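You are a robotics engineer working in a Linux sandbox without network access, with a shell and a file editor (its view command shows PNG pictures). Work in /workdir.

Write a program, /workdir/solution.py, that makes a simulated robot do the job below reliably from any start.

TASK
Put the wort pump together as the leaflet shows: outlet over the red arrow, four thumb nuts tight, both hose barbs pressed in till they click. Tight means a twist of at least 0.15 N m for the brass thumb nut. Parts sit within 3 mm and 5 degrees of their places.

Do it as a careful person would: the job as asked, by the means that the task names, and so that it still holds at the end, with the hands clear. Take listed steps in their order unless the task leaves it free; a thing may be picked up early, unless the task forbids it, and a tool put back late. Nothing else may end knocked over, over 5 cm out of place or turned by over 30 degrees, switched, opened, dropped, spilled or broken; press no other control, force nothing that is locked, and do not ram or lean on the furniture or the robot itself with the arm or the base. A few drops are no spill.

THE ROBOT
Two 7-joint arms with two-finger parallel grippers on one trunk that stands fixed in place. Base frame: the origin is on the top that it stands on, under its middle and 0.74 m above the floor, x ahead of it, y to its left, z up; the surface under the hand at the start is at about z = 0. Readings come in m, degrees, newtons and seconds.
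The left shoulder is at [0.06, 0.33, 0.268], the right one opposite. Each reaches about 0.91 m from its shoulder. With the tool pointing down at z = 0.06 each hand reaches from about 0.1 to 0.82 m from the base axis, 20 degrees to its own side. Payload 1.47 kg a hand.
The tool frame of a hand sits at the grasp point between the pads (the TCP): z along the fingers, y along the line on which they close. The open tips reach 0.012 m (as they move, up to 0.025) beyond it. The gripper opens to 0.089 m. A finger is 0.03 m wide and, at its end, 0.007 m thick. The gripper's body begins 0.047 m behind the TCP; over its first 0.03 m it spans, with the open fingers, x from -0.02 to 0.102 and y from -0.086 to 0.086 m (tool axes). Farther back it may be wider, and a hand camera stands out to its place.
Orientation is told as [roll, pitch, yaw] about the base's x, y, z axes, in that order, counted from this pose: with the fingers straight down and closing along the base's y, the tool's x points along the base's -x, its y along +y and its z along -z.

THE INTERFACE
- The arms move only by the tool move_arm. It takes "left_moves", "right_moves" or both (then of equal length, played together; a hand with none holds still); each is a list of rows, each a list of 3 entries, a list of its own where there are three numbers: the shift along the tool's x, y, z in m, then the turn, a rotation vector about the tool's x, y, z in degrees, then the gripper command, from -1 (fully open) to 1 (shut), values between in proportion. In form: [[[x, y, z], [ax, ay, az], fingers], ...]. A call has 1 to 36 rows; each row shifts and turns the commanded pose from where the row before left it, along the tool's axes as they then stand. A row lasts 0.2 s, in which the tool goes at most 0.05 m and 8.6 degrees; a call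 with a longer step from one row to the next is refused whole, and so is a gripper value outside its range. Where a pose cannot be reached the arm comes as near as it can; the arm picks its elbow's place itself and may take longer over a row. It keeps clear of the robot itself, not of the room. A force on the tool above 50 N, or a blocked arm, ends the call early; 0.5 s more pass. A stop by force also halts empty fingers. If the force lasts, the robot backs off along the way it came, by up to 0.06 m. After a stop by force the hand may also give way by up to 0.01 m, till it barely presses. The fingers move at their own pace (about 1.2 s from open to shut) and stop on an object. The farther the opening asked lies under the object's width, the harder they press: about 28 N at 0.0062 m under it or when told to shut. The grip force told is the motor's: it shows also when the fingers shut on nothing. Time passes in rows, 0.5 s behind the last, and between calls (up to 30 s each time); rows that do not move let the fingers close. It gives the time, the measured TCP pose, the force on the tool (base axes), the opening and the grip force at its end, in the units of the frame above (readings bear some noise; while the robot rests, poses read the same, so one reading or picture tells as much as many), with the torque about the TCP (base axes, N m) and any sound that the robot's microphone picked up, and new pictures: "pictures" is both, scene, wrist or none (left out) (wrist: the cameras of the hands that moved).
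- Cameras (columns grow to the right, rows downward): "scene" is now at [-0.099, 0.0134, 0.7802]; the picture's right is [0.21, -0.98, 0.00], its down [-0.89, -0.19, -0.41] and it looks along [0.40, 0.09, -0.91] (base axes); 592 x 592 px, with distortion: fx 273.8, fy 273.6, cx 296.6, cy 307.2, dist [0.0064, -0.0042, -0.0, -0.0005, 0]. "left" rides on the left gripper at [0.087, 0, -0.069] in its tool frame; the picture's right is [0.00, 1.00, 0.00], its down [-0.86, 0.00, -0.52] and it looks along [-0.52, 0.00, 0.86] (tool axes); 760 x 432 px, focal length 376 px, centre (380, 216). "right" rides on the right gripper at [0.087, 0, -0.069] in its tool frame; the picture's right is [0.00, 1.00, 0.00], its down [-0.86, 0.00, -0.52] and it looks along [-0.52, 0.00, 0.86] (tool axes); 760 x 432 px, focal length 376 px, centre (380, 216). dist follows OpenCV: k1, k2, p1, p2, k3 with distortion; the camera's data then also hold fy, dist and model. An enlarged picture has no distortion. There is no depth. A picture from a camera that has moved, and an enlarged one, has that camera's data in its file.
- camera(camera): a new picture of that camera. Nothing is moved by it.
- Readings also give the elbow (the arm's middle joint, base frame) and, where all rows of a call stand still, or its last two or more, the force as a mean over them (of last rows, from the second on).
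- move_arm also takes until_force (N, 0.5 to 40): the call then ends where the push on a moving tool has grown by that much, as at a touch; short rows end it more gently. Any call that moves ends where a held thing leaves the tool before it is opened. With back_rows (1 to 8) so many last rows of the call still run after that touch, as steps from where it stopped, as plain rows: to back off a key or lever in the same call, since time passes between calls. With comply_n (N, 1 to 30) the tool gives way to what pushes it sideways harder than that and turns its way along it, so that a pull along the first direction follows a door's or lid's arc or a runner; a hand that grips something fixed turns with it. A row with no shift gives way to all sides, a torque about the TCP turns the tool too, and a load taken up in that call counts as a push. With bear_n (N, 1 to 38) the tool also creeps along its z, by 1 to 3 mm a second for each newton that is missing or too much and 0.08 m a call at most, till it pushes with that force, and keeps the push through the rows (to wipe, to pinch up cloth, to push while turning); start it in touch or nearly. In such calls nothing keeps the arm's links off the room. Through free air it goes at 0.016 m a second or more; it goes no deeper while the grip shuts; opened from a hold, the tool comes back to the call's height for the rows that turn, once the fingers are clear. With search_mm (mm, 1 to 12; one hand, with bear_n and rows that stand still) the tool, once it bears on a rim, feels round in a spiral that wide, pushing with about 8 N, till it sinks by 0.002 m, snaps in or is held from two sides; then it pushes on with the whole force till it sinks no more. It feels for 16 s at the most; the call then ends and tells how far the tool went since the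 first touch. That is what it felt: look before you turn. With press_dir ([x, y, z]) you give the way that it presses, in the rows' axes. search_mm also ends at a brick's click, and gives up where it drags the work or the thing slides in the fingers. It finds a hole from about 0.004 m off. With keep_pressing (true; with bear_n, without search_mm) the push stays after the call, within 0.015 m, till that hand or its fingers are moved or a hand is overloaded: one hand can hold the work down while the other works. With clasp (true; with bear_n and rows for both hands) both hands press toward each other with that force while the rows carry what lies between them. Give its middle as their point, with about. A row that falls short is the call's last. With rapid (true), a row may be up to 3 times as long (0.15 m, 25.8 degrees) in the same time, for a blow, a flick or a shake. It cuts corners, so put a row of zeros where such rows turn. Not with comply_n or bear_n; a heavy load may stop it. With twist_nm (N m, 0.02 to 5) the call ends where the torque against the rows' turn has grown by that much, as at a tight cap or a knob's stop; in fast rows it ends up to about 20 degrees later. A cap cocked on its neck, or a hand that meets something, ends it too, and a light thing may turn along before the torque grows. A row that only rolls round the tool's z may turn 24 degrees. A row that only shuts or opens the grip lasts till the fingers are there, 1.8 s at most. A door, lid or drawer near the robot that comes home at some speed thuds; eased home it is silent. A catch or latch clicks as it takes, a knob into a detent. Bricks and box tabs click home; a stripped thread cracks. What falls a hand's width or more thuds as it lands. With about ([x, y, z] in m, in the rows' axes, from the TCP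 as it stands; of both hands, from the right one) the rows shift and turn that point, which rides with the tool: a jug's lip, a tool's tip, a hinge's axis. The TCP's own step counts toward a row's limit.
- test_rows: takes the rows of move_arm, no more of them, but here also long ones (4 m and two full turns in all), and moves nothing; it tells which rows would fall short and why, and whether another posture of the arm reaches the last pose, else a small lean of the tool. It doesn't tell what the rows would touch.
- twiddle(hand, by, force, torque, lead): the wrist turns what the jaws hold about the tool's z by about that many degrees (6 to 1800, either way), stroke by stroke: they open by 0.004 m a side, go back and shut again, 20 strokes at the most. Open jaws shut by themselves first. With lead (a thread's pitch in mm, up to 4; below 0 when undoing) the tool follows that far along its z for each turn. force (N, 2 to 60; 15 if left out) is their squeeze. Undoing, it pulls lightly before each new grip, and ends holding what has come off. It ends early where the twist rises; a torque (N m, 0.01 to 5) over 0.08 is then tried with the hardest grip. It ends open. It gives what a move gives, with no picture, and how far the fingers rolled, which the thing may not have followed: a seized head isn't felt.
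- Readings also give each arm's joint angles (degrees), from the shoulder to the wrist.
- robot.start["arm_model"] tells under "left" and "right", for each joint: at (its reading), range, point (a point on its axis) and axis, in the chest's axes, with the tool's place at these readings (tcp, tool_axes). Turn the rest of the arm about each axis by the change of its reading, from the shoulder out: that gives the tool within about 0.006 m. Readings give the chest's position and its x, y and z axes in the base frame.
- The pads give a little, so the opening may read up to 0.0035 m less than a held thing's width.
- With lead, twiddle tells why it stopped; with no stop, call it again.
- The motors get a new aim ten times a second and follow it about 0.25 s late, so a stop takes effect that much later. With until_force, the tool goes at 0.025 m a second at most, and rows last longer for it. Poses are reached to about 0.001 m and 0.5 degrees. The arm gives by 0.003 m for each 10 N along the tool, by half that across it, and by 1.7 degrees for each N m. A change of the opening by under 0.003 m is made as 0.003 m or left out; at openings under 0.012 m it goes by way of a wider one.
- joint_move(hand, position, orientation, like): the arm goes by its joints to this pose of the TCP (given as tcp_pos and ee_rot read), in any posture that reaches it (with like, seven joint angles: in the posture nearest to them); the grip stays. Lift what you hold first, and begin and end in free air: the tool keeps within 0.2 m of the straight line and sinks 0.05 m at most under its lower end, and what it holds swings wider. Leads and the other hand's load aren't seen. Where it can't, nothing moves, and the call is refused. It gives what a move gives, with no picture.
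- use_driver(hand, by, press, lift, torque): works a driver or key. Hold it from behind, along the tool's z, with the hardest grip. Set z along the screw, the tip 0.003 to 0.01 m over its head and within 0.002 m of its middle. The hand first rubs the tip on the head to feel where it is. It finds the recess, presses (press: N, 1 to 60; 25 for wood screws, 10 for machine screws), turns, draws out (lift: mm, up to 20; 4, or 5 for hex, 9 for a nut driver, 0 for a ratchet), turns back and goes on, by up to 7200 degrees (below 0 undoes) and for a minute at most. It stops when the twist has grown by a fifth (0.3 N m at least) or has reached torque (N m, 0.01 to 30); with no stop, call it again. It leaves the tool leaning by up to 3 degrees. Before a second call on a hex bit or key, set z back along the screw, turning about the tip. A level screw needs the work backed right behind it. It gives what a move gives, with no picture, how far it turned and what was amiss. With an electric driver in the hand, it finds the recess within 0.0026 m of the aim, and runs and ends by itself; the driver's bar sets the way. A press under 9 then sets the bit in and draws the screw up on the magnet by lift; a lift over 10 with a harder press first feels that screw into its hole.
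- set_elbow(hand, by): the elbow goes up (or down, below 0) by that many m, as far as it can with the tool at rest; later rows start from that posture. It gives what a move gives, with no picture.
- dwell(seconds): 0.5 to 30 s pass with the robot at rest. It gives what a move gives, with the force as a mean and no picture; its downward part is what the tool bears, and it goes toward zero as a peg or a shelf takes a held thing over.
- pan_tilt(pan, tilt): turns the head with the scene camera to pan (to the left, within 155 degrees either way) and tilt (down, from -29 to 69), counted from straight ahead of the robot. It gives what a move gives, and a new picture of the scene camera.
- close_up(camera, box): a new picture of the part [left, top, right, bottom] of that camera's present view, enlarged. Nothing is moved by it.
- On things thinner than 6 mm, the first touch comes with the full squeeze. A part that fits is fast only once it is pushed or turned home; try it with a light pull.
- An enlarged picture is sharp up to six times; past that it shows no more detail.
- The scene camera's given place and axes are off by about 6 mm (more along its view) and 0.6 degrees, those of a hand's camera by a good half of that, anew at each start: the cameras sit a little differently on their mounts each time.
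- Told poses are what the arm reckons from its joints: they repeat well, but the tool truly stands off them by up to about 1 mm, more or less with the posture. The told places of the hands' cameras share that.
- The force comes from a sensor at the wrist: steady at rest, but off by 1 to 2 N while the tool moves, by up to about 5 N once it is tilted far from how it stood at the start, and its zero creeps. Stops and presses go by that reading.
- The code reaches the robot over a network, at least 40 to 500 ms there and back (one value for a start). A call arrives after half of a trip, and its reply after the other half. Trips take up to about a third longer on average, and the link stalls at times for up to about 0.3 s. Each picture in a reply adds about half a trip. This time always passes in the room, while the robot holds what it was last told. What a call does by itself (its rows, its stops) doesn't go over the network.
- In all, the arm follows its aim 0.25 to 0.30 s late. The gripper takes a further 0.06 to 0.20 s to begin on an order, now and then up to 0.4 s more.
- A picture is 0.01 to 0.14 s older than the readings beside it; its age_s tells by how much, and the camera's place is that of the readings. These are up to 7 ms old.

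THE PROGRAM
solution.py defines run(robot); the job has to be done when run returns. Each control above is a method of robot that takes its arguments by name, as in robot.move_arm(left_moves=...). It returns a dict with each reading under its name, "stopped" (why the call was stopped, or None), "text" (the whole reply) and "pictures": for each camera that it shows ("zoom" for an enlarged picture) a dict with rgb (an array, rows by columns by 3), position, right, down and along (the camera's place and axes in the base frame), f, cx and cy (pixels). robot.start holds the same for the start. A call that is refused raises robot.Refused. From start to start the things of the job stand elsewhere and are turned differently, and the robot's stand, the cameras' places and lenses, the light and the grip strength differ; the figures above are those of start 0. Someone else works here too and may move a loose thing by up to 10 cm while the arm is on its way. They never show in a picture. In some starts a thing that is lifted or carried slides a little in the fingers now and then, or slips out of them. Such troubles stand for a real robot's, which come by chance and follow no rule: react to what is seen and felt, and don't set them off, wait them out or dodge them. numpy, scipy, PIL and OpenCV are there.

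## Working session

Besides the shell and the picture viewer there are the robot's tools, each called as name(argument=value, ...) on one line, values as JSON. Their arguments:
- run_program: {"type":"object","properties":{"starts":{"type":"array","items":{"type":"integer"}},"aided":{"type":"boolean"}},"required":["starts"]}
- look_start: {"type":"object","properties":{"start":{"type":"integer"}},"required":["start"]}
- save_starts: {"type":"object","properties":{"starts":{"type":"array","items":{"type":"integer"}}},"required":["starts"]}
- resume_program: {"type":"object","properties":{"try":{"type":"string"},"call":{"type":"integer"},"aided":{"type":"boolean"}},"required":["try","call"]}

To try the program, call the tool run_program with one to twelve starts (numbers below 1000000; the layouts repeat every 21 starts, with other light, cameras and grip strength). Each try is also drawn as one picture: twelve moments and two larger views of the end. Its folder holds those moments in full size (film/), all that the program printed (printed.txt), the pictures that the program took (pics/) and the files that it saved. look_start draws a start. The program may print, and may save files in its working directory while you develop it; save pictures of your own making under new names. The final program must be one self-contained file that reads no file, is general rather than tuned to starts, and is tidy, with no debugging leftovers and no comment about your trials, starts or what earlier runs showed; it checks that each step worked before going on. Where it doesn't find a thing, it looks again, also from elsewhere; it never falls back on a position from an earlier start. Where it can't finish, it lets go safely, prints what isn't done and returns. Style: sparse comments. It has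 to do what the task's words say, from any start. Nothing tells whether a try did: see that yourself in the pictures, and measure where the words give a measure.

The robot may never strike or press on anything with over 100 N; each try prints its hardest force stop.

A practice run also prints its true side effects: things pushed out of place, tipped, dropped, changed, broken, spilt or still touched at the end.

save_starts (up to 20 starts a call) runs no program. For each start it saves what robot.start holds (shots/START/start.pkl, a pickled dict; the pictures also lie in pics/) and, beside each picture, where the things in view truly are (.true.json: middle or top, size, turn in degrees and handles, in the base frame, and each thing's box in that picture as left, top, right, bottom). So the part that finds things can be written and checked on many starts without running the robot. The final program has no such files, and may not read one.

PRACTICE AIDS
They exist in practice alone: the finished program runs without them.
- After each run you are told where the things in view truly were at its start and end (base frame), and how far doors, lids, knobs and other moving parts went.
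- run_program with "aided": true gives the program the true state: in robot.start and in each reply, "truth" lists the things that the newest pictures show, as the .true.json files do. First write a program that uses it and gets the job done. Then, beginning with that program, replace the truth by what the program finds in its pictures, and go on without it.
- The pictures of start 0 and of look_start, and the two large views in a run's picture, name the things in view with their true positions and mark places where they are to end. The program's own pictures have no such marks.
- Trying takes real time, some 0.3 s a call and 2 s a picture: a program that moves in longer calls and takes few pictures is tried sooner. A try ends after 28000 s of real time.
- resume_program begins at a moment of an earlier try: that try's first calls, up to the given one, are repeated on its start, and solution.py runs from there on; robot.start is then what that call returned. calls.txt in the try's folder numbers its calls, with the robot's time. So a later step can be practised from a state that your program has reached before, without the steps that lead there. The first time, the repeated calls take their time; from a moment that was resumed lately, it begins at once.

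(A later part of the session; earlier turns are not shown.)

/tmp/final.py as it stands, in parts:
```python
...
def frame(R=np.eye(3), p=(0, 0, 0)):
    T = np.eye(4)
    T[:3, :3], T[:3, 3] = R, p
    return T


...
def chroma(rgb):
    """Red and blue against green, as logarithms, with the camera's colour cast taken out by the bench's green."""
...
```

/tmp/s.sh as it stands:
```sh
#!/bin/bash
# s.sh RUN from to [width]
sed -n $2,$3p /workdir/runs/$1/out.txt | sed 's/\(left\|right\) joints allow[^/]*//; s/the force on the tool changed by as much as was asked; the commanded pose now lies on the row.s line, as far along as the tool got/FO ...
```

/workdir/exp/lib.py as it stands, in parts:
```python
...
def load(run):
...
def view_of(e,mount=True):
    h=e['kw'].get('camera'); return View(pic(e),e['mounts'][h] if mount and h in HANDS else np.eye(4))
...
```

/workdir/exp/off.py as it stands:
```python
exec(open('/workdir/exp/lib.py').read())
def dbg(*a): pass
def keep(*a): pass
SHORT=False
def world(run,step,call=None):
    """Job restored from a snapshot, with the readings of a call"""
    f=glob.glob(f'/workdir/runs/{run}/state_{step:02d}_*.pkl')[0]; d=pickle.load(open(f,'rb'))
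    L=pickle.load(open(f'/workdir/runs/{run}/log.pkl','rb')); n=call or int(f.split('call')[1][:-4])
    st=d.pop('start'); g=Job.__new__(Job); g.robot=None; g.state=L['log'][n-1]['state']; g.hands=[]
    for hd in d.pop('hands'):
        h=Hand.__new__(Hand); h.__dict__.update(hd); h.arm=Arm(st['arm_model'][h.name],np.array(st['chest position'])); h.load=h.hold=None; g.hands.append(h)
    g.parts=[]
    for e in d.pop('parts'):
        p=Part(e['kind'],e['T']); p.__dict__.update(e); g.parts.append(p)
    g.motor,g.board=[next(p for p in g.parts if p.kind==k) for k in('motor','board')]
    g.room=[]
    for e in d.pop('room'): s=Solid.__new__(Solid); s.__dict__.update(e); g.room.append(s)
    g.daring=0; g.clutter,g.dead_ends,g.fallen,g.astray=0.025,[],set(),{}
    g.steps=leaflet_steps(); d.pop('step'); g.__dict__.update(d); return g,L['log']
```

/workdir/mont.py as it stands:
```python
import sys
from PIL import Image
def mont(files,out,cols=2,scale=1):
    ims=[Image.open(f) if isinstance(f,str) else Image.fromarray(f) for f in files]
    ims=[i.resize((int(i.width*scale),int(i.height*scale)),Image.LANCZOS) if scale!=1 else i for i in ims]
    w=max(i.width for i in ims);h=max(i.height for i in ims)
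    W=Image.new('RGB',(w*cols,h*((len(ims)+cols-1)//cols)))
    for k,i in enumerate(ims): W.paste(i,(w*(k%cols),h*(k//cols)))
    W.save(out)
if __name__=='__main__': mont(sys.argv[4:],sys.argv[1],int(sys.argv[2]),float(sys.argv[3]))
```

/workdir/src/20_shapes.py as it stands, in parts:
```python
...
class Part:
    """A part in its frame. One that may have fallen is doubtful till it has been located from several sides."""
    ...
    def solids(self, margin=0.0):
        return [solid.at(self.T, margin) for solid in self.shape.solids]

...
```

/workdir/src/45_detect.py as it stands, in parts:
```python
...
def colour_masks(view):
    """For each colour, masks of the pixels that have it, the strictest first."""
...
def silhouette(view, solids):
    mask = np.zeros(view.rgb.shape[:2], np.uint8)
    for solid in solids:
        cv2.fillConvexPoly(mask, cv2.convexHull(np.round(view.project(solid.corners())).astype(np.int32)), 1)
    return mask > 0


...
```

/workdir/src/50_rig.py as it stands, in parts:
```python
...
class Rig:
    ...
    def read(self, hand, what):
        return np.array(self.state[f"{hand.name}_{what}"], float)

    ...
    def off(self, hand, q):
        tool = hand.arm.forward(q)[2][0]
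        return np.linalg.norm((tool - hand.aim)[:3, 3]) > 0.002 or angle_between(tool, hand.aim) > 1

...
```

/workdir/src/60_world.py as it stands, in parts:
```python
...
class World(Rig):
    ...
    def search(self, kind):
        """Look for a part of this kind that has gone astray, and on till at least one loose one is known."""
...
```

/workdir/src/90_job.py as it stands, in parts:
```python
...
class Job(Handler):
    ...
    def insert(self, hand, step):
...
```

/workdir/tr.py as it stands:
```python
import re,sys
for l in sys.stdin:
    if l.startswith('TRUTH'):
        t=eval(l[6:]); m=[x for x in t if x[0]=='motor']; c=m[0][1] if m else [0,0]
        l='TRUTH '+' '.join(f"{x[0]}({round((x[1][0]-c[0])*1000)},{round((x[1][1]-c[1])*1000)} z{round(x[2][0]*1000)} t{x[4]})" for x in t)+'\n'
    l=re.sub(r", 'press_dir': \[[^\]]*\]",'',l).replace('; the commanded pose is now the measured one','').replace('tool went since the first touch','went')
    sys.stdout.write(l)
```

View /tmp/m.png

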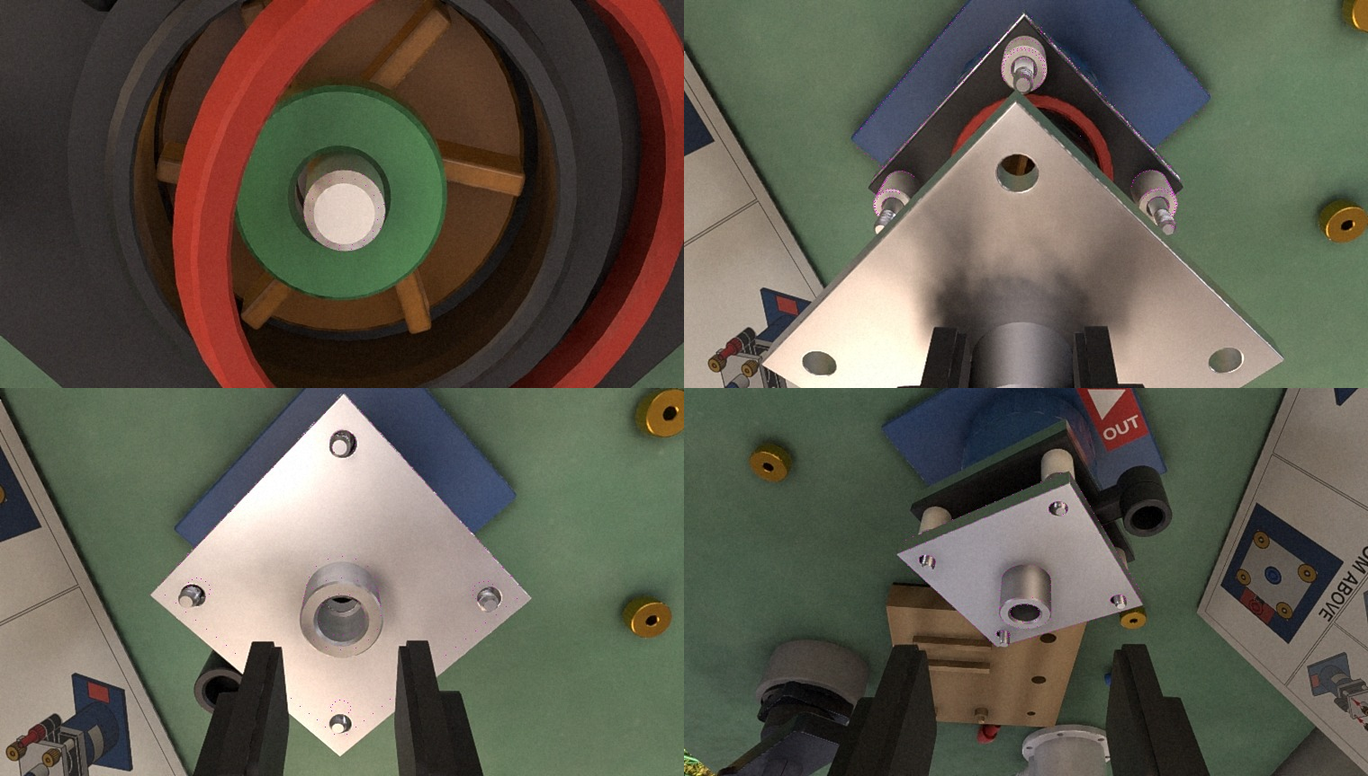

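```bash
cd /workdir; a=$(grep -n "=== step 5" runs/033_start118/out.txt | cut -d: -f1); b=$(grep -n "=== step 6" runs/033_start118/out.txt | cut -d: -f1); /tmp/s.sh 033_start118 $a $b 250 | tail -22; ls runs/033_start118/ov | grep -A6 -B3 "^1[5-9]._confirm" | tr '\n' ' '; grep "^TRUTH" runs/033_start118/out.txt | sed -n 6,10p | grep -o "('seal'[^)]*)"
```

```text
   165 move_ l [0.1341, -0.0716, 0.0631] [0.0, -0.3, 119.9] F [-0.4, 0.0, -0.2] w 0.0196 0.0 {uf7} 
   166 move_ l [0.1341, -0.0718, 0.0634] [0.1, -0.1, 119.9] F [-0.5, -0.4, -0.3] w 0.008 28.0  
   167 move_ l [0.1341, -0.0716, 0.0821] [0.1, 0.0, 120.0] F [-0.2, 0.1, -0.7] w 0.008 27.4 {uf14} 
   168 move_ l [0.1344, -0.0708, 0.1317] [0.1, -0.1, 120.0] F [0.0, -0.1, -0.6] w 0.008 28.4  
   169 move_ l [0.178, -0.0445, 0.266] [0.1, -0.1, 120.0] F [-0.4, -0.4, -0.3] w 0.008 27.7  
   170 move_ l [0.335, 0.0103, 0.2086] [0.1, 0.0, 148.4] F [-0.4, -0.2, -0.4] w 0.008 27.8  
in hand seal 0.69 0.72 shift [ 0.7 -0.5 -1. ] [ 0.2 -0.4 -0.4] turn [0. 0. 0.] [ 0.3 -0.1  0. ]
pump 0.61 0.68 [-0.   0.5 -0.2] 0.12
   173 move_ l [0.3356, 0.0102, 0.1426] [0.1, 0.0, 148.4] F [-0.1, 0.2, -0.2] w 0.008 27.7 {uf7} 
   174 move_ l [0.3358, 0.0101, 0.1385] [0.0, -0.1, 148.4] F [-1.3, 1.0, 3.6] w 0.008 28.1 {uf6} 
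lowered seal [1.2 0.1 5.8] drop 0.0053
   175 move_ l [0.3358, 0.01, 0.1384] [0.0, -0.1, 148.4] F [-1.1, 0.7, 3.6] w 0.008 27.7 {uf6} 
lowered seal [ 1.2 -0.   5.7] drop 0.0053
   176 move_ l [0.3289, 0.0087, 0.1369] [-1.3, 1.9, 148.6] F [-0.6, 1.1, 1.6] w 0.008 27.4 {'bear_n': 9, 'search_mm': 3} / the left went: [-0.0069, -0.0011, -0.0011] / stopped in row 1 (left hand): it sank and bears again, or is held from two sides; 
lowered seal [-5.7 -1.3  4.2] drop 0.0053
   177 move_ l [0.3289, 0.0083, 0.1373] [-1.3, 1.9, 148.6] F [-0.8, -0.4, 0.8] w 0.014 0.0  
   178 move_ l [0.3294, 0.0086, 0.177] [-1.2, 2.0, 148.6] F [-0.3, -0.4, -0.4] w 0.0144 0.0  
   179 move_ l [0.3291, 0.0085, 0.2069] [-1.3, 2.0, 148.6] F [-0.3, 0.0, 0.0] w 0.0144 0.1  
pump 0.68 0.62 [-1.7  0.4 -0.2] 0.16
confirm seal [0.7, 0.64, 0.64, 0.57, 0.58]
TRUTH motor(0,0 z0 t0) housing(13,-4 z66 t0) shaft(-1,0 z69 t0) washer(-1,-1 z78 t0) impeller(-1,0 z83 t0) washer(-1,0 z106 t0) seal(-4,-2 z104 t7)
=== step 6 sleeve real 843
150_load.jpg 151_pump.jpg 152_shaft.jpg 158_confirm.jpg 158_pump.jpg 162_measure.jpg 171_load.jpg 172_pump.jpg 180_confirm.jpg 180_pump.jpg 185_measure.jpg 197_load.jpg 198_pump.jpg 204_confirm.jpg 204_pump.jpg ('seal', [0.343, 0.029, 0.112], [0.104, 0.12], -113.0, 7)
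('seal', [0.343, 0.029, 0.112], [0.104, 0.12], -113.0, 7)
('seal', [0.337, 0.029, 0.11], [0.09, 0.13], -106.0, 26)
('seal', [0.337, 0.029, 0.11], [0.09, 0.13], -106.0, 26)
('seal', [0.337, 0.029, 0.11], [0.09, 0.13], -106.0, 26)
```

```bash
cd /workdir; for f in runs/03[03]_*/out.txt runs/02[89]_*/out.txt; do grep -q "^lowered seal" $f || continue; echo -n "$(echo $f | cut -c6-17): ";  grep "^lowered seal" $f | sed 's/lowered seal//; s/drop 0.00/d/' | tr -d '\n' | tr -s ' ' | cut -c1-110 | tr -d '\n'; grep -B1 -m1 "^lowered seal" $f | head -1 | grep -o "F \[[^]]*\]" | tr '\n' ' '; grep "^confirm seal" $f | cut -c13-30 | tr '\n' ' '; python tr.py < $f | grep "^TRUTH" | sed -n 6p | grep -o "seal([^)]*)"; done; python - <<'E'
import sys; sys.path.insert(0,'/workdir')
from mont import mont
import glob,re
fs=[]
for r in ('033_start118','033_start120','033_start139','033_start143'):
    t=open(f'/workdir/runs/{r}/out.txt').read(); i=t.index('confirm seal'); n=int(re.findall(r'\n   (\d+) close_up',t[:i])[-1]); fs.append(f'/workdir/runs/{r}/ov/{n:03d}_confirm.jpg')
mont(fs,'/tmp/m.png',2,0.8)
E
```

```text
030_start105:  [-0.1 -0.4 4.8] d54F [0.5, -0.4, 0.5]  [0.98, 0.98, 0.92 seal(0,0 z106 t0)
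030_start106:  [-0.2 0.7 4.9] d53F [0.0, -0.8, 1.9]  [0.95, 0.95, 0.82 seal(0,0 z106 t0)
030_start113:  [1.1 0.5 4.3] d55F [-0.3, -0.3, 0.1]  [0.96, 0.94, 0.76 seal(1,0 z106 t0)
030_start114:  [-0.2 0.5 4.5] d48F [-0.3, -1.0, 1.7]  [0.91, 0.88, 0.88 seal(0,1 z105 t5)
030_start115:  [0.4 0.4 7.3] d49 [0.1 0.3 7.5] d49F [0.0, 0.2, 0.1]  [0.97, 0.97, 0.84 seal(1,-1 z106 t0)
030_start117:  [ 0.5 -0.7 3.8] d46F [0.0, 0.0, 2.5]  [0.96, 0.96, 0.82 seal(1,0 z106 t0)
030_start118:  [ 0.4 -0.2 5.5] d56 [ 0.3 -0.1 5.4] d56F [-0.5, -0.2, 1.6]  [0.96, 0.96, 0.8, seal(1,1 z106 t0)
030_start120:  [0.7 0.1 5.1] d5F [-1.3, -0.4, 3.6]  [0.85, 0.89, 0.85 seal(1,-1 z105 t5)
030_start121:  [ 0. -0.3 3.7] d48F [0.1, 0.3, 1.3]  [0.98, 0.98, 0.95 seal(0,-1 z106 t0)
030_start123:  [-0.1 -0. 4.6] d5F [0.0, 0.1, 0.6]  [0.96, 0.97, 0.82 seal(1,1 z106 t0)
033_start106:  [-0.1 0.5 5.3] d51F [-0.5, 0.1, 0.1]  [0.96, 0.96, 0.8, seal(1,1 z106 t0)
033_start118:  [1.2 0.1 5.8] d53 [ 1.2 -0. 5.7] d53 [-5.7 -1.3 4.2] d53F [-1.3, 1.0, 3.6]  [0.7, 0.64, 0.64, seal(-4,-2 z104 t7)
033_start120:  [-0.7 -0.3 3.4] d49F [-0.2, -0.3, 1.2]  [0.97, 0.96, 0.81 seal(1,-1 z106 t0)
033_start138:  [-0.1 -0.4 4. ] d48F [0.1, 0.1, -0.1]  [0.96, 0.95, 0.76 seal(0,1 z106 t0)
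033_start139:  [0.2 0. 4.4] d48F [-1.0, 0.2, 1.7]  [0.97, 0.97, 0.8, seal(1,0 z106 t0)
033_start140:  [ 0.1 -0.4 4.8] d56F [-0.1, -0.1, 0.0]  [0.98, 0.98, 0.93 seal(0,1 z106 t0)
033_start141:  [0. 0.2 4.2] d48F [0.1, 0.2, 2.0]  [0.98, 0.98, 0.8, seal(1,0 z106 t0)
033_start142:  [-0.4 0.2 5. ] d55F [-0.4, -0.2, 0.8]  [0.9, 0.87, 0.9,  seal(1,0 z105 t5)
033_start143:  [-0.3 -0.3 3.7] d49F [0.1, 0.5, -0.3]  [0.95, 0.96, 0.89 seal(0,1 z106 t0)
033_start144:  [ 0.6 -0.4 4.4] d48F [0.2, -0.2, 1.4]  [0.88, 0.86, 0.88 seal(2,0 z105 t6)
033_start145:  [-0.6 -1. 4.2] d52F [-0.1, 0.0, 0.4]  [0.95, 0.97, 0.92 seal(0,0 z106 t0)
028_start105:  [ 0.1 -0.3 2.9] d45F [0.2, -0.2, 0.6]  [0.97, 0.96, 0.76 seal(1,0 z106 t0)
028_start112:  [0.2 0.1 5.2] d55F [0.2, -0.4, 1.6]  [0.96, 0.96, 0.79 seal(0,1 z106 t0)
028_start115:  [0.3 0. 4.7] d54F [-0.1, 0.1, -0.4]  [0.97, 0.97, 0.84 seal(1,0 z106 t0)
029_start112:  [0.2 0. 5.3] d56F [-0.4, 0.3, 0.4]  [0.97, 0.97, 0.85 seal(0,0 z106 t0)
029_start115:  [ 0.6 -0.7 4.6] d52F [-0.1, 0.1, -0.3]  [0.97, 0.97, 0.93 seal(0,-1 z106 t0)
029_start118:  [0.3 0.3 4.6] d49F [-0.1, -0.2, -0.2]  [0.96, 0.96, 0.79 seal(1,1 z106 t0)
029_start119:  [0.1 0.6 4.8] d53F [-0.1, 0.1, 1.6]  [0.98, 0.98, 0.88 seal(0,0 z106 t0)
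029_start120:  [-0.6 -0.6 3.7] d5F [-0.3, 0.0, 0.7]  [0.97, 0.97, 0.84 seal(0,0 z106 t0)
029_start122:  [-0. 0.7 4.8] d53F [0.3, -0.3, 0.7]  [0.98, 0.97, 0.95 seal(0,1 z106 t0)
029_start123:  [0.3 0.3 4.4] d52F [-0.2, -0.1, 0.5]  [0.97, 0.95, 0.78 seal(1,0 z106 t0)
029_start124:  [0.2 0.6 4.4] d5F [-0.8, 0.0, 2.3]  [0.97, 0.97, 0.89 seal(1,0 z106 t0)
```

View /tmp/m.png

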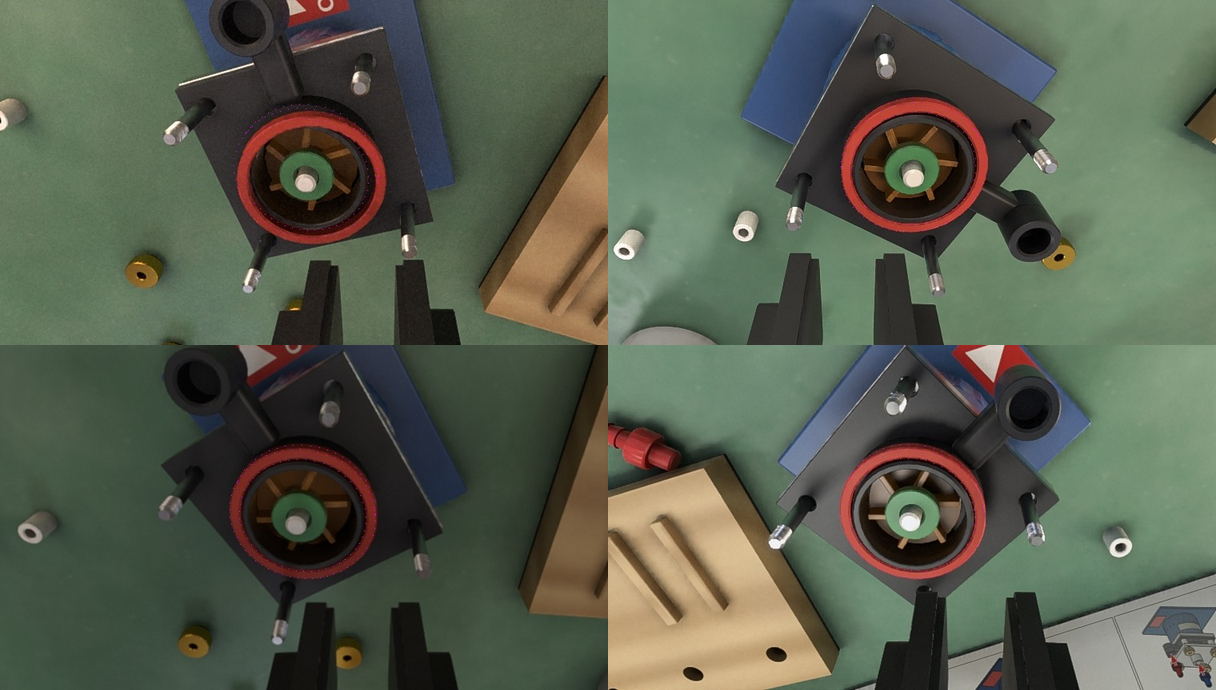

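```bash
cd /workdir; a=$(grep -n "=== step 2" runs/033_start114/out.txt | cut -d: -f1); b=$(grep -n "=== step 3" runs/033_start114/out.txt | cut -d: -f1);  /tmp/s.sh 033_start114 $((b-8)) $((b+62)) 210
```

```text
lowered washer [ 0.   0.6 35.4] drop 0.0362
   102 move_ r [0.2822, -0.0595, 0.1378] [0.2, -0.1, -72.4] F [-0.1, -0.2, 0.3] w 0.0269 0.1  
   103 move_ r [0.2821, -0.0601, 0.1777] [0.2, 0.0, -72.4] F [-0.1, -0.4, -0.2] w 0.0269 0.1  
   104 move_ r [0.2827, -0.0601, 0.2079] [0.2, 0.0, -72.4] F [-0.6, -0.5, 0.0] w 0.0269 0.1  
pump 0.63 0.73 [0.4 0.1 0.1] 0.21
confirm washer [0.69, 0.68, 0.4, 0.32, 0.22, 0.09, -0.01, 0.06, 0.06, 0.06, 0.12, 0.16, 0.12, 0.09, 0.01, -0.05, 0.02, 0.0, -0.0, -0.03, -0.05, -0.08]
TRUTH motor(0,0 z0 t0) housing(14,-7 z66 t0) shaft(1,0 z69 t0) washer(0,0 z78 t0)
=== step 3 impeller real 456
plan impeller [0.326 0.08  0.011] 0 right lean 0 merit 1.43 False
   106 joint r [0.3254, 0.0807, 0.1019] [-0.2, 0.0, -60.3] F [-0.2, -0.7, 0.2] w 0.0269 0.0  
   108 move_ r [0.3255, 0.0806, 0.102] [-0.2, 0.0, -59.8] F [-0.5, -0.5, 0.2] w 0.0499 0.1  
measure impeller 0.91 [0.3273 0.0815 0.    ] 0.0
   110 move_ r [0.3271, 0.0814, 0.0817] [-0.2, 0.0, -59.8] F [-0.2, 0.0, 0.2] w 0.0499 0.0  
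   111 move_ r [0.3273, 0.0816, 0.0515] [-0.2, 0.0, -59.8] F [-0.1, -0.4, 0.1] w 0.0499 0.1 {uf7} 
   112 move_ r [0.3275, 0.0812, 0.0338] [-0.2, 0.0, -59.8] F [-0.3, -0.3, 0.0] w 0.0499 0.0 {uf7} 
   113 move_ r [0.3275, 0.0812, 0.034] [-0.2, 0.0, -59.8] F [-0.3, -0.3, 0.2] w 0.0397 26.7  
   114 move_ r [0.3274, 0.0815, 0.052] [-0.2, 0.0, -59.8] F [-0.1, -0.4, -0.6] w 0.0397 27.3 {uf14} 
   115 move_ r [0.3273, 0.0813, 0.1021] [-0.2, 0.0, -59.8] F [-0.2, -0.6, -0.8] w 0.0397 26.7  
   116 move_ r [0.3374, -0.0164, 0.2203] [0.1, 0.1, -42.8] F [0.1, -0.3, -0.9] w 0.0397 26.3  
   117 move_ r [0.2817, -0.0599, 0.1926] [0.0, -0.1, -42.8] F [0.0, -0.5, -0.5] w 0.0397 27.2  
in hand impeller 0.71 0.71 shift [-0.2 -0.7 -0.8] [-0.2 -0.4 -0.3] turn [0. 0. 0.] [-0.1 -0.1  0. ]
pump 0.58 0.75 [0.5 0.4 0.5] 0.52
shaft 0.86 [ 0.01  0.12 -0.  ]
   121 move_ r [0.2818, -0.0599, 0.1551] [0.2, 0.0, -42.8] F [-0.2, -0.5, -0.5] w 0.0397 27.2 {uf7} 
   122 move_ r [0.282, -0.0598, 0.1369] [0.2, 0.0, -42.8] F [-0.3, -0.3, -0.1] w 0.0397 26.7 {uf6} 
lowered impeller [-0.1 -0.1 19.3] drop 0.02
   123 move_ r [0.2819, -0.0598, 0.1369] [0.2, 0.0, -42.8] F [-0.2, -0.3, 0.2] w 0.0448 0.1  
   124 move_ r [0.2819, -0.0598, 0.1768] [0.3, 0.0, -42.8] F [-0.2, -0.4, -0.3] w 0.0448 0.0  
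   125 move_ r [0.2825, -0.0602, 0.2066] [0.3, 0.0, -42.8] F [-0.5, -0.1, -0.2] w 0.0448 0.1  
pump 0.6 0.72 [-0.4 -0.  -0.3] 0.1
   127 joint r [0.29, -0.0687, 0.1857] [0.0, 10.0, -45.1] F [-0.4, -0.6, 0.2] w 0.0448 0.1  
pump 0.63 0.77 [-0.1  0.   0.2] 0.16
   129 joint r [0.2606, -0.3304, 0.4558] [0.5, 0.0, -81.3] F [-0.3, 0.1, -0.3] w 0.0448 0.0  
   130 joint l [0.2951, -0.0644, 0.1849] [0.0, 14.9, -15.0] F [-0.4, 0.1, 0.1] w 0.0624 0.0  
   132 joint l [0.2851, -0.0464, 0.1852] [-0.1, 15.0, 74.9] F [0.0, -0.5, -0.2] w 0.0624 0.1  
   134 joint l [0.2676, -0.0564, 0.1856] [0.2, 15.0, 165.0] F [0.3, 0.1, 0.1] w 0.0624 0.0  
located impeller 0.83 0.6 [ 0.2807 -0.0595  0.0973] 9 -6
SETBACK the impeller is not on its seat 
SETBACK no way to take the impeller 
   136 joint l [0.2727, -0.0639, 0.1878] [0.2, 0.0, 29.9] F [0.0, 0.2, 0.1] w 0.0624 0.2  
   138 joint l [0.3124, -0.0509, 0.1817] [-0.3, -15.0, -165.0] F [-0.4, -0.3, 0.0] w 0.0624 0.1  
   140 joint l [0.3131, -0.0096, 0.1952] [-3.7, 23.1, 179.2] F [0.6, 0.5, 0.3] w 0.0624 0.1  
   141 joint l [0.2336, -0.0342, 0.2148] [0.2, 50.2, 150.0] F [1.1, -0.9, 0.2] w 0.0624 0.0  
   142 joint l [0.2258, -0.0283, 0.1626] [0.2, 50.1, 150.1] F [1.1, -0.7, 0.5] w 0.0624 0.0  
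located impeller 0.51 0.37 [ 0.2848 -0.0605  0.103 ] 17 173
   144 joint r [0.2544, -0.3822, 0.4559] [0.1, 0.1, -97.6] F [-0.2, -0.6, 0.2] w 0.0448 0.0  
   145 joint l [0.2363, -0.1095, 0.2282] [0.0, 50.0, 150.0] F [0.9, -0.9, 0.2] w 0.0624 0.0  
   146 joint l [0.2627, -0.0894, 0.2082] [0.1, 29.9, -119.8] F [0.4, 0.9, 0.9] w 0.0624 0.1  
trace impeller [ 0.278 -0.063  0.123]
   148 joint l [0.3679, 0.1536, 0.3712] [-1.5, 15.0, -86.9] F [-0.2, 0.6, 0.9] w 0.0624 0.1  
   149 joint l [0.2606, 0.3305, 0.4554] [0.0, -0.2, -60.1] F [-0.1, 0.0, 0.1] w 0.0624 0.0  
   150 joint r [0.3096, -0.1176, 0.1889] [0.1, 50.1, -59.9] F [0.0, -0.6, -0.2] w 0.0448 0.1  
   152 joint r [0.3168, -0.0817, 0.2053] [0.1, 50.1, -59.9] F [0.0, -0.6, 0.0] w 0.0448 0.0  
   153 joint r [0.2499, -0.0467, 0.2083] [-0.1, -15.2, -30.1] F [-0.7, -0.3, -0.2] w 0.0448 0.0  
```

```bash
cd /workdir; cat > /tmp/t6.py <<'E'
exec(open('/workdir/exp/off.py').read())
import re
ims=[]
for f in sorted(glob.glob('/workdir/runs/03[03]_*/out.txt')):
    run=f.split('/')[-2]; t=open(f).read()
    if '=== step 3' not in t: continue
    s=t[t.index('=== step 3'):]; s=s[s.rindex('lowered impeller',0,s.find('=== step 4') if '=== step 4' in s else None):]
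    n=int(re.search(r'\n   (\d+) close_up',s).group(1)); L=load(run)['log']; e=L[n-1]; v=view_of(e)
    M=[x for x in e['fits'] if x['tag']=='pump'][0]['T']; p=Part('impeller',M@frame(p=(0,0,0.083)))
    sil=silhouette(v,p.solids()); m=colour_masks(v)['orange']; c=chroma(v.rgb)[sil]
    print(run,n,[round(float(k[sil].mean()),2) for k in m],np.percentile(c[:,0],(50,75)).round(2),np.percentile(c[:,1],(25,50)).round(2), np.median(v.rgb[sil],0))
    if run in('033_start114','033_start120'):
        im=v.rgb.copy(); cv2.imwrite(f'/tmp/o{len(ims)}.png',im[...,::-1]); ims.append(f'/tmp/o{len(ims)}.png'); im[m[0]]=(255,0,255); cv2.imwrite(f'/tmp/o{len(ims)}.png',im[...,::-1]); ims.append(f'/tmp/o{len(ims)}.png')
mont(ims,'/tmp/m.png',2,0.8)
E
python /tmp/t6.py
```

```text
030_start105 134 [0.74, 0.79] [0.43 0.45] [-0.72 -0.65] [80. 54. 28.]
030_start106 121 [0.64, 0.7] [0.41 0.46] [-0.63 -0.52] [39. 26. 18.]
030_start113 131 [0.74, 0.79] [0.39 0.44] [-0.7  -0.58] [67. 42. 21.]
030_start114 127 [0.63, 0.79] [0.37 0.41] [-0.58 -0.49] [75. 54. 33.]
030_start115 126 [0.69, 0.75] [0.41 0.46] [-0.74 -0.62] [53. 36. 19.]
030_start117 143 [0.66, 0.72] [0.39 0.44] [-0.66 -0.53] [68. 48. 30.]
030_start118 136 [0.68, 0.78] [0.39 0.43] [-0.62 -0.53] [50. 32. 18.]
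030_start120 165 [0.75, 0.8] [0.46 0.48] [-0.69 -0.61] [81. 51. 26.]
030_start121 140 [0.58, 0.62] [0.42 0.47] [-0.8  -0.64] [56. 41. 23.]
030_start123 129 [0.0, 0.21] [-0.41 -0.01] [-0.47 -0.41] [53. 91. 68.]
033_start106 125 [0.17, 0.43] [0.21 0.31] [-0.35 -0.19] [85. 69. 60.]
033_start114 126 [0.17, 0.33] [0.17 0.26] [-0.28 -0.16] [103.  93.  78.]
033_start118 134 [0.7, 0.78] [0.39 0.43] [-0.63 -0.54] [56. 36. 20.]
033_start120 153 [0.76, 0.8] [0.46 0.49] [-0.69 -0.62] [77. 47. 23.]
033_start138 129 [0.66, 0.71] [0.4  0.44] [-0.72 -0.6 ] [62. 43. 23.]
033_start139 185 [0.56, 0.79] [0.37 0.4 ] [-0.53 -0.44] [44. 31. 20.]
033_start140 203 [0.74, 0.78] [0.43 0.46] [-0.76 -0.7 ] [105.  63.  31.]
033_start141 164 [0.75, 0.78] [0.44 0.46] [-0.75 -0.7 ] [101.  62.  28.]
033_start142 122 [0.57, 0.62] [0.37 0.43] [-0.72 -0.5 ] [62. 50. 29.]
033_start143 133 [0.33, 0.7] [0.29 0.34] [-0.46 -0.35] [88. 69. 51.]
033_start144 132 [0.68, 0.72] [0.42 0.45] [-0.76 -0.63] [51. 42. 22.]
033_start145 126 [0.64, 0.76] [0.36 0.43] [-0.6 -0.5] [42. 31. 20.]
```

View /tmp/m.png

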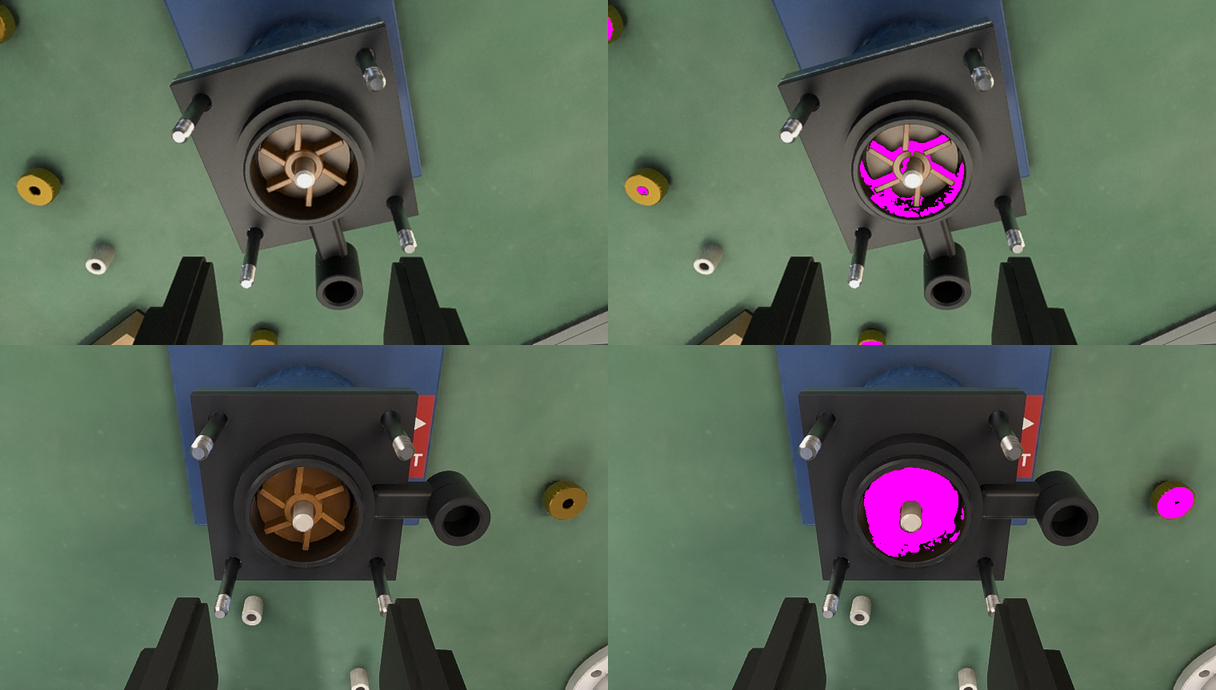

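```bash
cd /workdir; a=$(grep -n "=== step 15" runs/033_start120/out.txt | cut -d: -f1); /tmp/s.sh 033_start120 $a $((a+48)) 170 | grep -v " joint "; ls runs/033_start120/ov | tail -4;  a=$(grep -n "=== step 14" runs/033_start145/out.txt | cut -d: -f1); /tmp/s.sh 033_start145 $a $((a+30)) 170
```

```text
=== step 15 blue barb real 3781
plan blue barb [ 0.342 -0.347  0.011] 90 left lean 90 merit 0.54 True
   553 move_ l [0.3296, -0.3257, 0.1008] [-0.1, -0.2, 120.4] F [0.1, 0.5, -0.8] w 0.0235 0.1  
measure blue barb 0.92 [ 0.3534 -0.3666  0.011 ] 122.3
   555 move_ l [0.3285, -0.3255, 0.0802] [-0.1, -0.1, 122.2] F [-0.1, 0.6, -1.0] w 0.0235 0.0  
   556 move_ l [0.3283, -0.3261, 0.051] [-0.1, 0.0, 122.2] F [-0.1, 0.5, -0.5] w 0.0235 0.0 {uf7} 
   557 move_ l [0.3281, -0.326, 0.033] [-0.1, 0.0, 122.2] F [0.1, 0.4, -0.6] w 0.0235 0.1 {uf7} 
   558 move_ l [0.328, -0.3259, 0.0328] [-0.1, 0.0, 122.2] F [-0.1, 0.4, -0.4] w 0.0119 27.8  
   559 move_ l [0.3283, -0.3263, 0.0504] [-0.1, 0.0, 122.2] F [0.2, 0.4, -0.7] w 0.0119 27.7 {uf14} 
   560 move_ l [0.328, -0.3265, 0.1007] [-0.1, 0.0, 122.2] F [0.1, 0.6, -0.8] w 0.0119 28.1  
   561 move_ l [0.436, -0.1754, 0.1187] [0.1, -0.2, 128.1] F [0.1, 0.6, -0.8] w 0.0119 28.0  
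   562 move_ l [0.4513, -0.0989, 0.1185] [0.1, 0.1, 130.8] F [0.3, 0.4, -1.1] w 0.0 22.6  / stopped in row 4 (left hand): the held thing left the tool
   563 dwell {'seconds': 0.5} 
SETBACK the blue barb has left the left hand 
located blue barb 0.73 0.71 [ 0.5458 -0.2515  0.0115] 90 -106
SETBACK no way to take the blue barb 
located blue barb 0.83 0.75 [ 0.5455 -0.2513  0.0117] 89 -106
SETBACK no way to take the blue barb 
627_locate2.jpg
636_locate0.jpg
636_locate1.jpg
636_locate2.jpg
=== step 14 nut real 3305
plan nut [-0.013 -0.172  0.008] 0 left lean 0 merit 1.27 False
   496 joint r [0.2028, -0.1879, 0.4554] [-0.1, 0.1, 161.4] F [-0.3, 0.2, 0.2] w 0.0275 0.0  
   497 joint r [0.0595, -0.1288, 0.4551] [-0.1, 0.1, -153.4] F [0.1, -0.3, 0.2] w 0.0275 0.0  
   498 joint l [0.2833, -0.0179, 0.0998] [-1.6, -25.4, 35.4] F [0.8, -0.1, 0.5] w 0.0317 0.1  
   499 joint l [-0.0114, -0.172, 0.0987] [0.1, -0.2, 15.0] F [0.1, -0.5, 0.4] w 0.0317 0.0  
   501 move_ l [-0.0126, -0.1723, 0.0988] [0.1, -0.2, 15.0] F [0.2, -0.4, 0.5] w 0.0317 0.0  
measure nut 0.59 [-0.0115 -0.1724  0.    ] 0.0
   503 move_ l [-0.0121, -0.1718, 0.0784] [0.2, -0.2, 15.0] F [0.4, -0.5, 0.3] w 0.0317 0.1  
   504 move_ l [-0.0111, -0.1725, 0.0483] [0.2, -0.2, 15.0] F [0.2, -0.5, 0.4] w 0.0317 0.2 {uf7} 
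   505 move_ l [-0.0117, -0.1726, 0.0306] [0.1, -0.2, 15.0] F [0.2, -0.4, 0.5] w 0.0317 0.1 {uf7} 
   506 move_ l [-0.0119, -0.1724, 0.0303] [0.1, -0.2, 15.0] F [0.2, -0.3, 0.6] w 0.0227 27.4  
   507 move_ l [-0.0118, -0.172, 0.0487] [0.1, -0.2, 15.0] F [0.3, -0.5, 0.0] w 0.0227 28.2 {uf14} 
   508 move_ l [-0.0119, -0.1725, 0.0988] [0.1, -0.2, 15.1] F [0.3, -0.4, -0.2] w 0.0227 27.4  
SETBACK no free way for the right arm 
SETBACK no free way for the right arm 
SETBACK no free way for the right arm 
SETBACK no free way for the right arm 
SETBACK no free way for the right arm 
SETBACK no free way for the right arm 
SETBACK no free way for the right arm 
SETBACK no free way for the right arm 
SETBACK no free way for the right arm 
Traceback (most recent call last):
  File "solution.py", line 2718, in run
    snapshot(g,i); dbg('=== step',i,s.kind,'real',round(_tm.time()-_T0)); g.do(s); tell()
                                                                          ~~~~^^^
  File "solution.py", line 2300, in do
    self.persist(self.advance, step)
```

```bash
cd /workdir; tail -22 runs/033_start145/out.txt | grep -A1 "File" | grep -v "^--" | cut -c1-150 | tail -12; python - <<'E'
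import sys; sys.path.insert(0,'/workdir')
from mont import mont
import glob
print(sorted(glob.glob('/workdir/runs/033_start145/film/*'))[-4:])
f=sorted(glob.glob('/workdir/runs/033_start145/film/*'))
mont(['/workdir/runs/033_start120/ov/636_locate0.jpg','/workdir/runs/033_start120/ov/636_locate1.jpg']+f[-2:],'/tmp/m.png',2,0.8)
E
```

```text
  File "solution.py", line 2322, in mount
    self.insert(hand, step)
  File "solution.py", line 2408, in insert
    way, entry = self.hover(hand, step), step.entry - step.proud
  File "solution.py", line 2401, in hover
    self.travel(hand, ways[0].postures[0], ways[0].postures[1:])
  File "solution.py", line 1225, in travel
    self.make_way(hand, postures, 0.09)
  File "solution.py", line 1278, in make_way
    self.follow(idle, options[1 + np.argmax(merit[1:])])
  File "solution.py", line 1241, in follow
    raise NoWay(f"no free way for the {hand.name} arm")
['/workdir/runs/033_start145/film/08_577s.png', '/workdir/runs/033_start145/film/09_676s.png', '/workdir/runs/033_start145/film/10_798s.png', '/workdir/runs/033_start145/film/11_912s.png']
```

View /tmp/m.png

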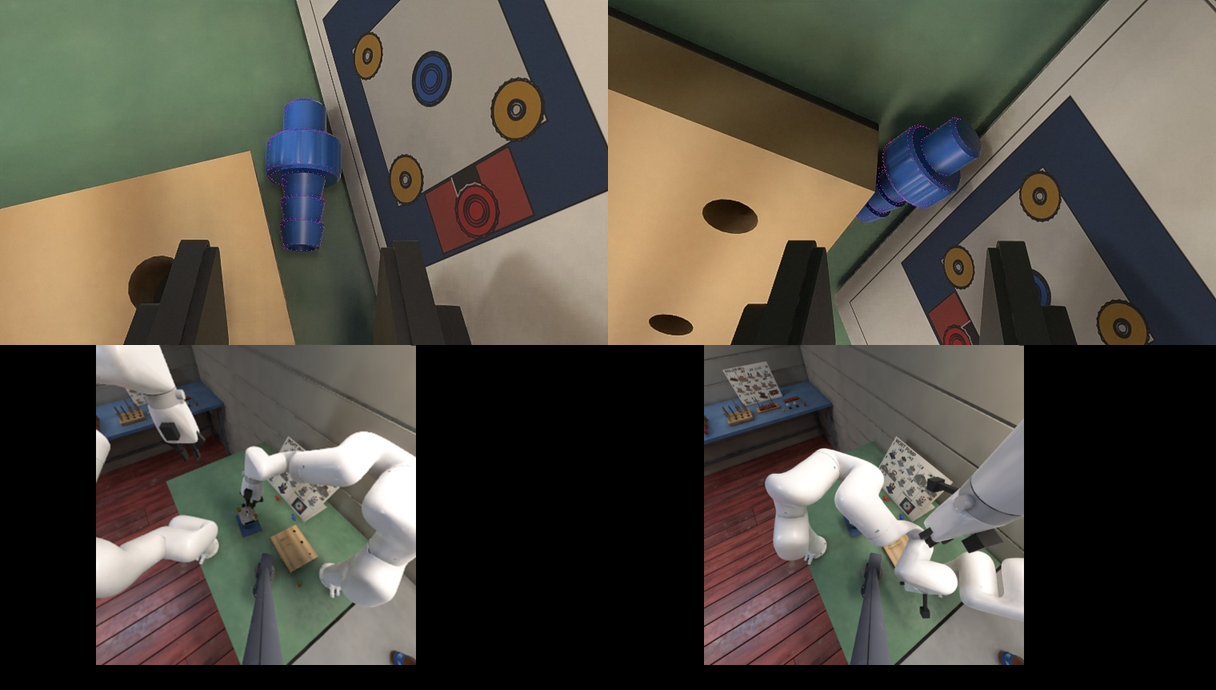

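```bash
cd /workdir
python - <<'E'
import glob,re,collections,ast
d=collections.defaultdict(list)
for f in glob.glob('/workdir/runs/03[03]_*/out.txt')+glob.glob('/workdir/runs/02[89]_*/out.txt'):
    for l in open(f):
        m=re.match(r'confirm (.*) (\[.*\])',l)
        if m:
            v=ast.literal_eval(m.group(2)); d[m.group(1)].append((max(v[:2]),round(max(v[:2])/max(max(v),1e-3),2),f[14:26]))
for k,v in d.items():
    v.sort(); print(k,len(v),'median',v[len(v)//2][0],'low',[(a,b,c[1:3]+c[-4:]) for a,b,c in v[:7]], 'ratio<.98:',[(a,b) for a,b,c in v if b<0.98][:8])
E
grep -n "SETBACK" runs/033_start139/out.txt runs/033_start142/out.txt; n=$(grep -n -m1 SETBACK runs/033_start139/out.txt | cut -d: -f1); /tmp/s.sh 033_start139 $((n-8)) $((n+3)) 150; grep "^pump" runs/033_start139/out.txt | awk '$3<0.45' | head; grep -B5 "^calibrated" runs/033_start142/out.txt | grep -v "^  "
```

```text
housing 34 median 0.72 low [(0.66, 1.0, '29t124'), (0.67, 1.0, '28t112'), (0.67, 1.0, '29t123'), (0.69, 1.0, '29t112'), (0.69, 1.0, '30t106'), (0.69, 1.0, '33t118'), (0.7, 1.0, '28t115')] ratio<.98: []
shaft 34 median 0.73 low [(0.64, 1.0, '29t112'), (0.64, 1.0, '33t118'), (0.65, 1.0, '33t143'), (0.67, 1.0, '30t117'), (0.68, 1.0, '33t106'), (0.68, 1.0, '33t138'), (0.69, 1.0, '29t118')] ratio<.98: []
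washer 68 median 0.71 low [(0.33, 1.0, '29t124'), (0.37, 1.0, '33t145'), (0.43, 1.0, '33t118'), (0.48, 1.0, '30t117'), (0.48, 1.0, '33t138'), (0.5, 1.0, '33t140'), (0.57, 1.0, '30t106')] ratio<.98: []
seal 32 median 0.97 low [(0.7, 1.0, '33t118'), (0.88, 1.0, '33t144'), (0.89, 1.0, '30t120'), (0.9, 1.0, '33t142'), (0.91, 1.0, '30t114'), (0.95, 1.0, '30t106'), (0.96, 1.0, '28t112')] ratio<.98: []
sleeve 132 median 0.71 low [(0.32, 1.0, '28t112'), (0.47, 1.0, '33t144'), (0.48, 1.0, '33t140'), (0.5, 1.0, '30t106'), (0.52, 1.0, '29t112'), (0.53, 1.0, '28t112'), (0.53, 1.0, '33t145')] ratio<.98: [(0.68, 0.86), (0.69, 0.93), (0.71, 0.93), (0.8, 0.82)]
cover 33 median 0.74 low [(0.61, 0.8, '33t118'), (0.64, 0.83, '33t118'), (0.67, 1.0, '33t139'), (0.69, 1.0, '30t115'), (0.7, 1.0, '29t122'), (0.7, 1.0, '33t106'), (0.72, 1.0, '30t114')] ratio<.98: [(0.61, 0.8), (0.64, 0.83)]
nut 122 median 0.81 low [(0.02, 0.67, '30t114'), (0.05, 1.0, '30t114'), (0.5, 1.0, '29t115'), (0.54, 1.0, '30t105'), (0.7, 1.0, '33t142'), (0.72, 1.0, '28t112'), (0.73, 1.0, '30t117')] ratio<.98: [(0.02, 0.67), (0.79, 0.96), (0.83, 0.91), (0.84, 0.95), (0.85, 0.97), (0.86, 0.96), (0.87, 0.95)]
blue barb 20 median 0.58 low [(0.48, 1.0, '29t118'), (0.54, 1.0, '29t115'), (0.55, 1.0, '30t115'), (0.55, 1.0, '33t144'), (0.56, 1.0, '29t112'), (0.56, 1.0, '29t124'), (0.57, 1.0, '29t122')] ratio<.98: [(0.71, 0.97)]
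red barb 19 median 0.56 low [(0.35, 1.0, '29t122'), (0.36, 1.0, '29t122'), (0.45, 1.0, '33t143'), (0.49, 1.0, '29t112'), (0.53, 1.0, '29t123'), (0.53, 1.0, '30t113'), (0.53, 1.0, '33t138')] ratio<.98: [(0.66, 0.97)]
runs/033_start139/out.txt:17:SETBACK the pump is not where it was 
runs/033_start139/out.txt:32:SETBACK the pump is not where it was 
runs/033_start139/out.txt:47:SETBACK the pump is not where it was 
runs/033_start139/out.txt:63:SETBACK the pump is not where it was 
runs/033_start142/out.txt:367:SETBACK the right camera's views of the motor do not agree 
   10 joint l [0.3617, 0.0055, 0.2194] [-0.1, 0.2, 134.8] F [-0.1, -0.1, 0.2] w 0.0887 0.0  
   12 joint l [0.362, 0.0659, 0.2194] [-0.1, 0.1, -134.9] F [-0.1, 0.2, -0.1] w 0.0887 0.0  
pump 0.57 0.72 [18.4 -6.4 -1. ] 0.28
pump 0.53 0.85 [16.9 -2.8 -1.3] 0.11
pump 0.48 0.25 [18.8 -7.9  7.8] 0.68
SETBACK the pump is not where it was 
   14 joint l [0.2611, 0.3306, 0.4555] [-0.2, 0.1, -94.3] F [0.0, 0.1, 0.1] w 0.0887 0.0  
   15 joint r [0.2611, -0.3301, 0.4552] [0.1, 0.0, -60.0] F [0.1, 0.0, 0.0] w 0.0887 0.1  
   16 pan_tilt {'pan': 29.93166502243156, 'tilt': 60} 
pump 0.48 0.25 [18.8 -7.9  7.8] 0.68
pump 0.54 0.23 [ 30.9  -0.4 -13.7] 0.19
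pump 0.55 0.24 [ 29.5  -1.4 -11.5] 0.65
pump 0.5 0.27 [22.3  0.1  5.4] 0.19
pump 0.63 0.43 [-0.8 -1.7 -0.4] 0.52
pump 0.61 0.84 [-11.2  -0.9   3.6] 0.61
pump 0.65 0.89 [-5.3 -2.   3. ] 0.58
pump 0.58 0.83 [-3.5  3.   2.4] 0.27
pump 0.63 0.9 [-8.5  2.7  4.4] 0.45
calibrated left 0.84 [ 2.24  1.22  4.22 -0.01 -0.12 -0.1 ] [ 3.695e-01  1.822e-01 -3.000e-04]
--
pump 0.7 0.63 [-1.2  0.4 -5.3] 0.22
pump 0.73 0.6 [-0.2  2.3 -5.4] 0.35
pump 0.71 0.59 [-0.6 -2.3 -7. ] 0.33
pump 0.72 0.59 [-2.3 -1.5 -5.8] 0.3
calibrated right 0.6 [-1.29  2.29 -4.18 -0.02 -0.05 -0.33] [ 0.3702  0.1824 -0.0004]
--
pump 0.73 0.62 [-1.4  0.6 -5.5] 0.24
pump 0.71 0.63 [ 1.6  0.1 -5.9] 0.23
pump 0.7 0.59 [-0.1 -2.7 -6.9] 0.39
pump 0.71 0.6 [-2.4 -1.5 -6. ] 0.27
calibrated right 0.59 [-0.97  3.2  -4.38  0.13 -0.19 -0.06] [ 0.3703  0.1824 -0.    ]
```

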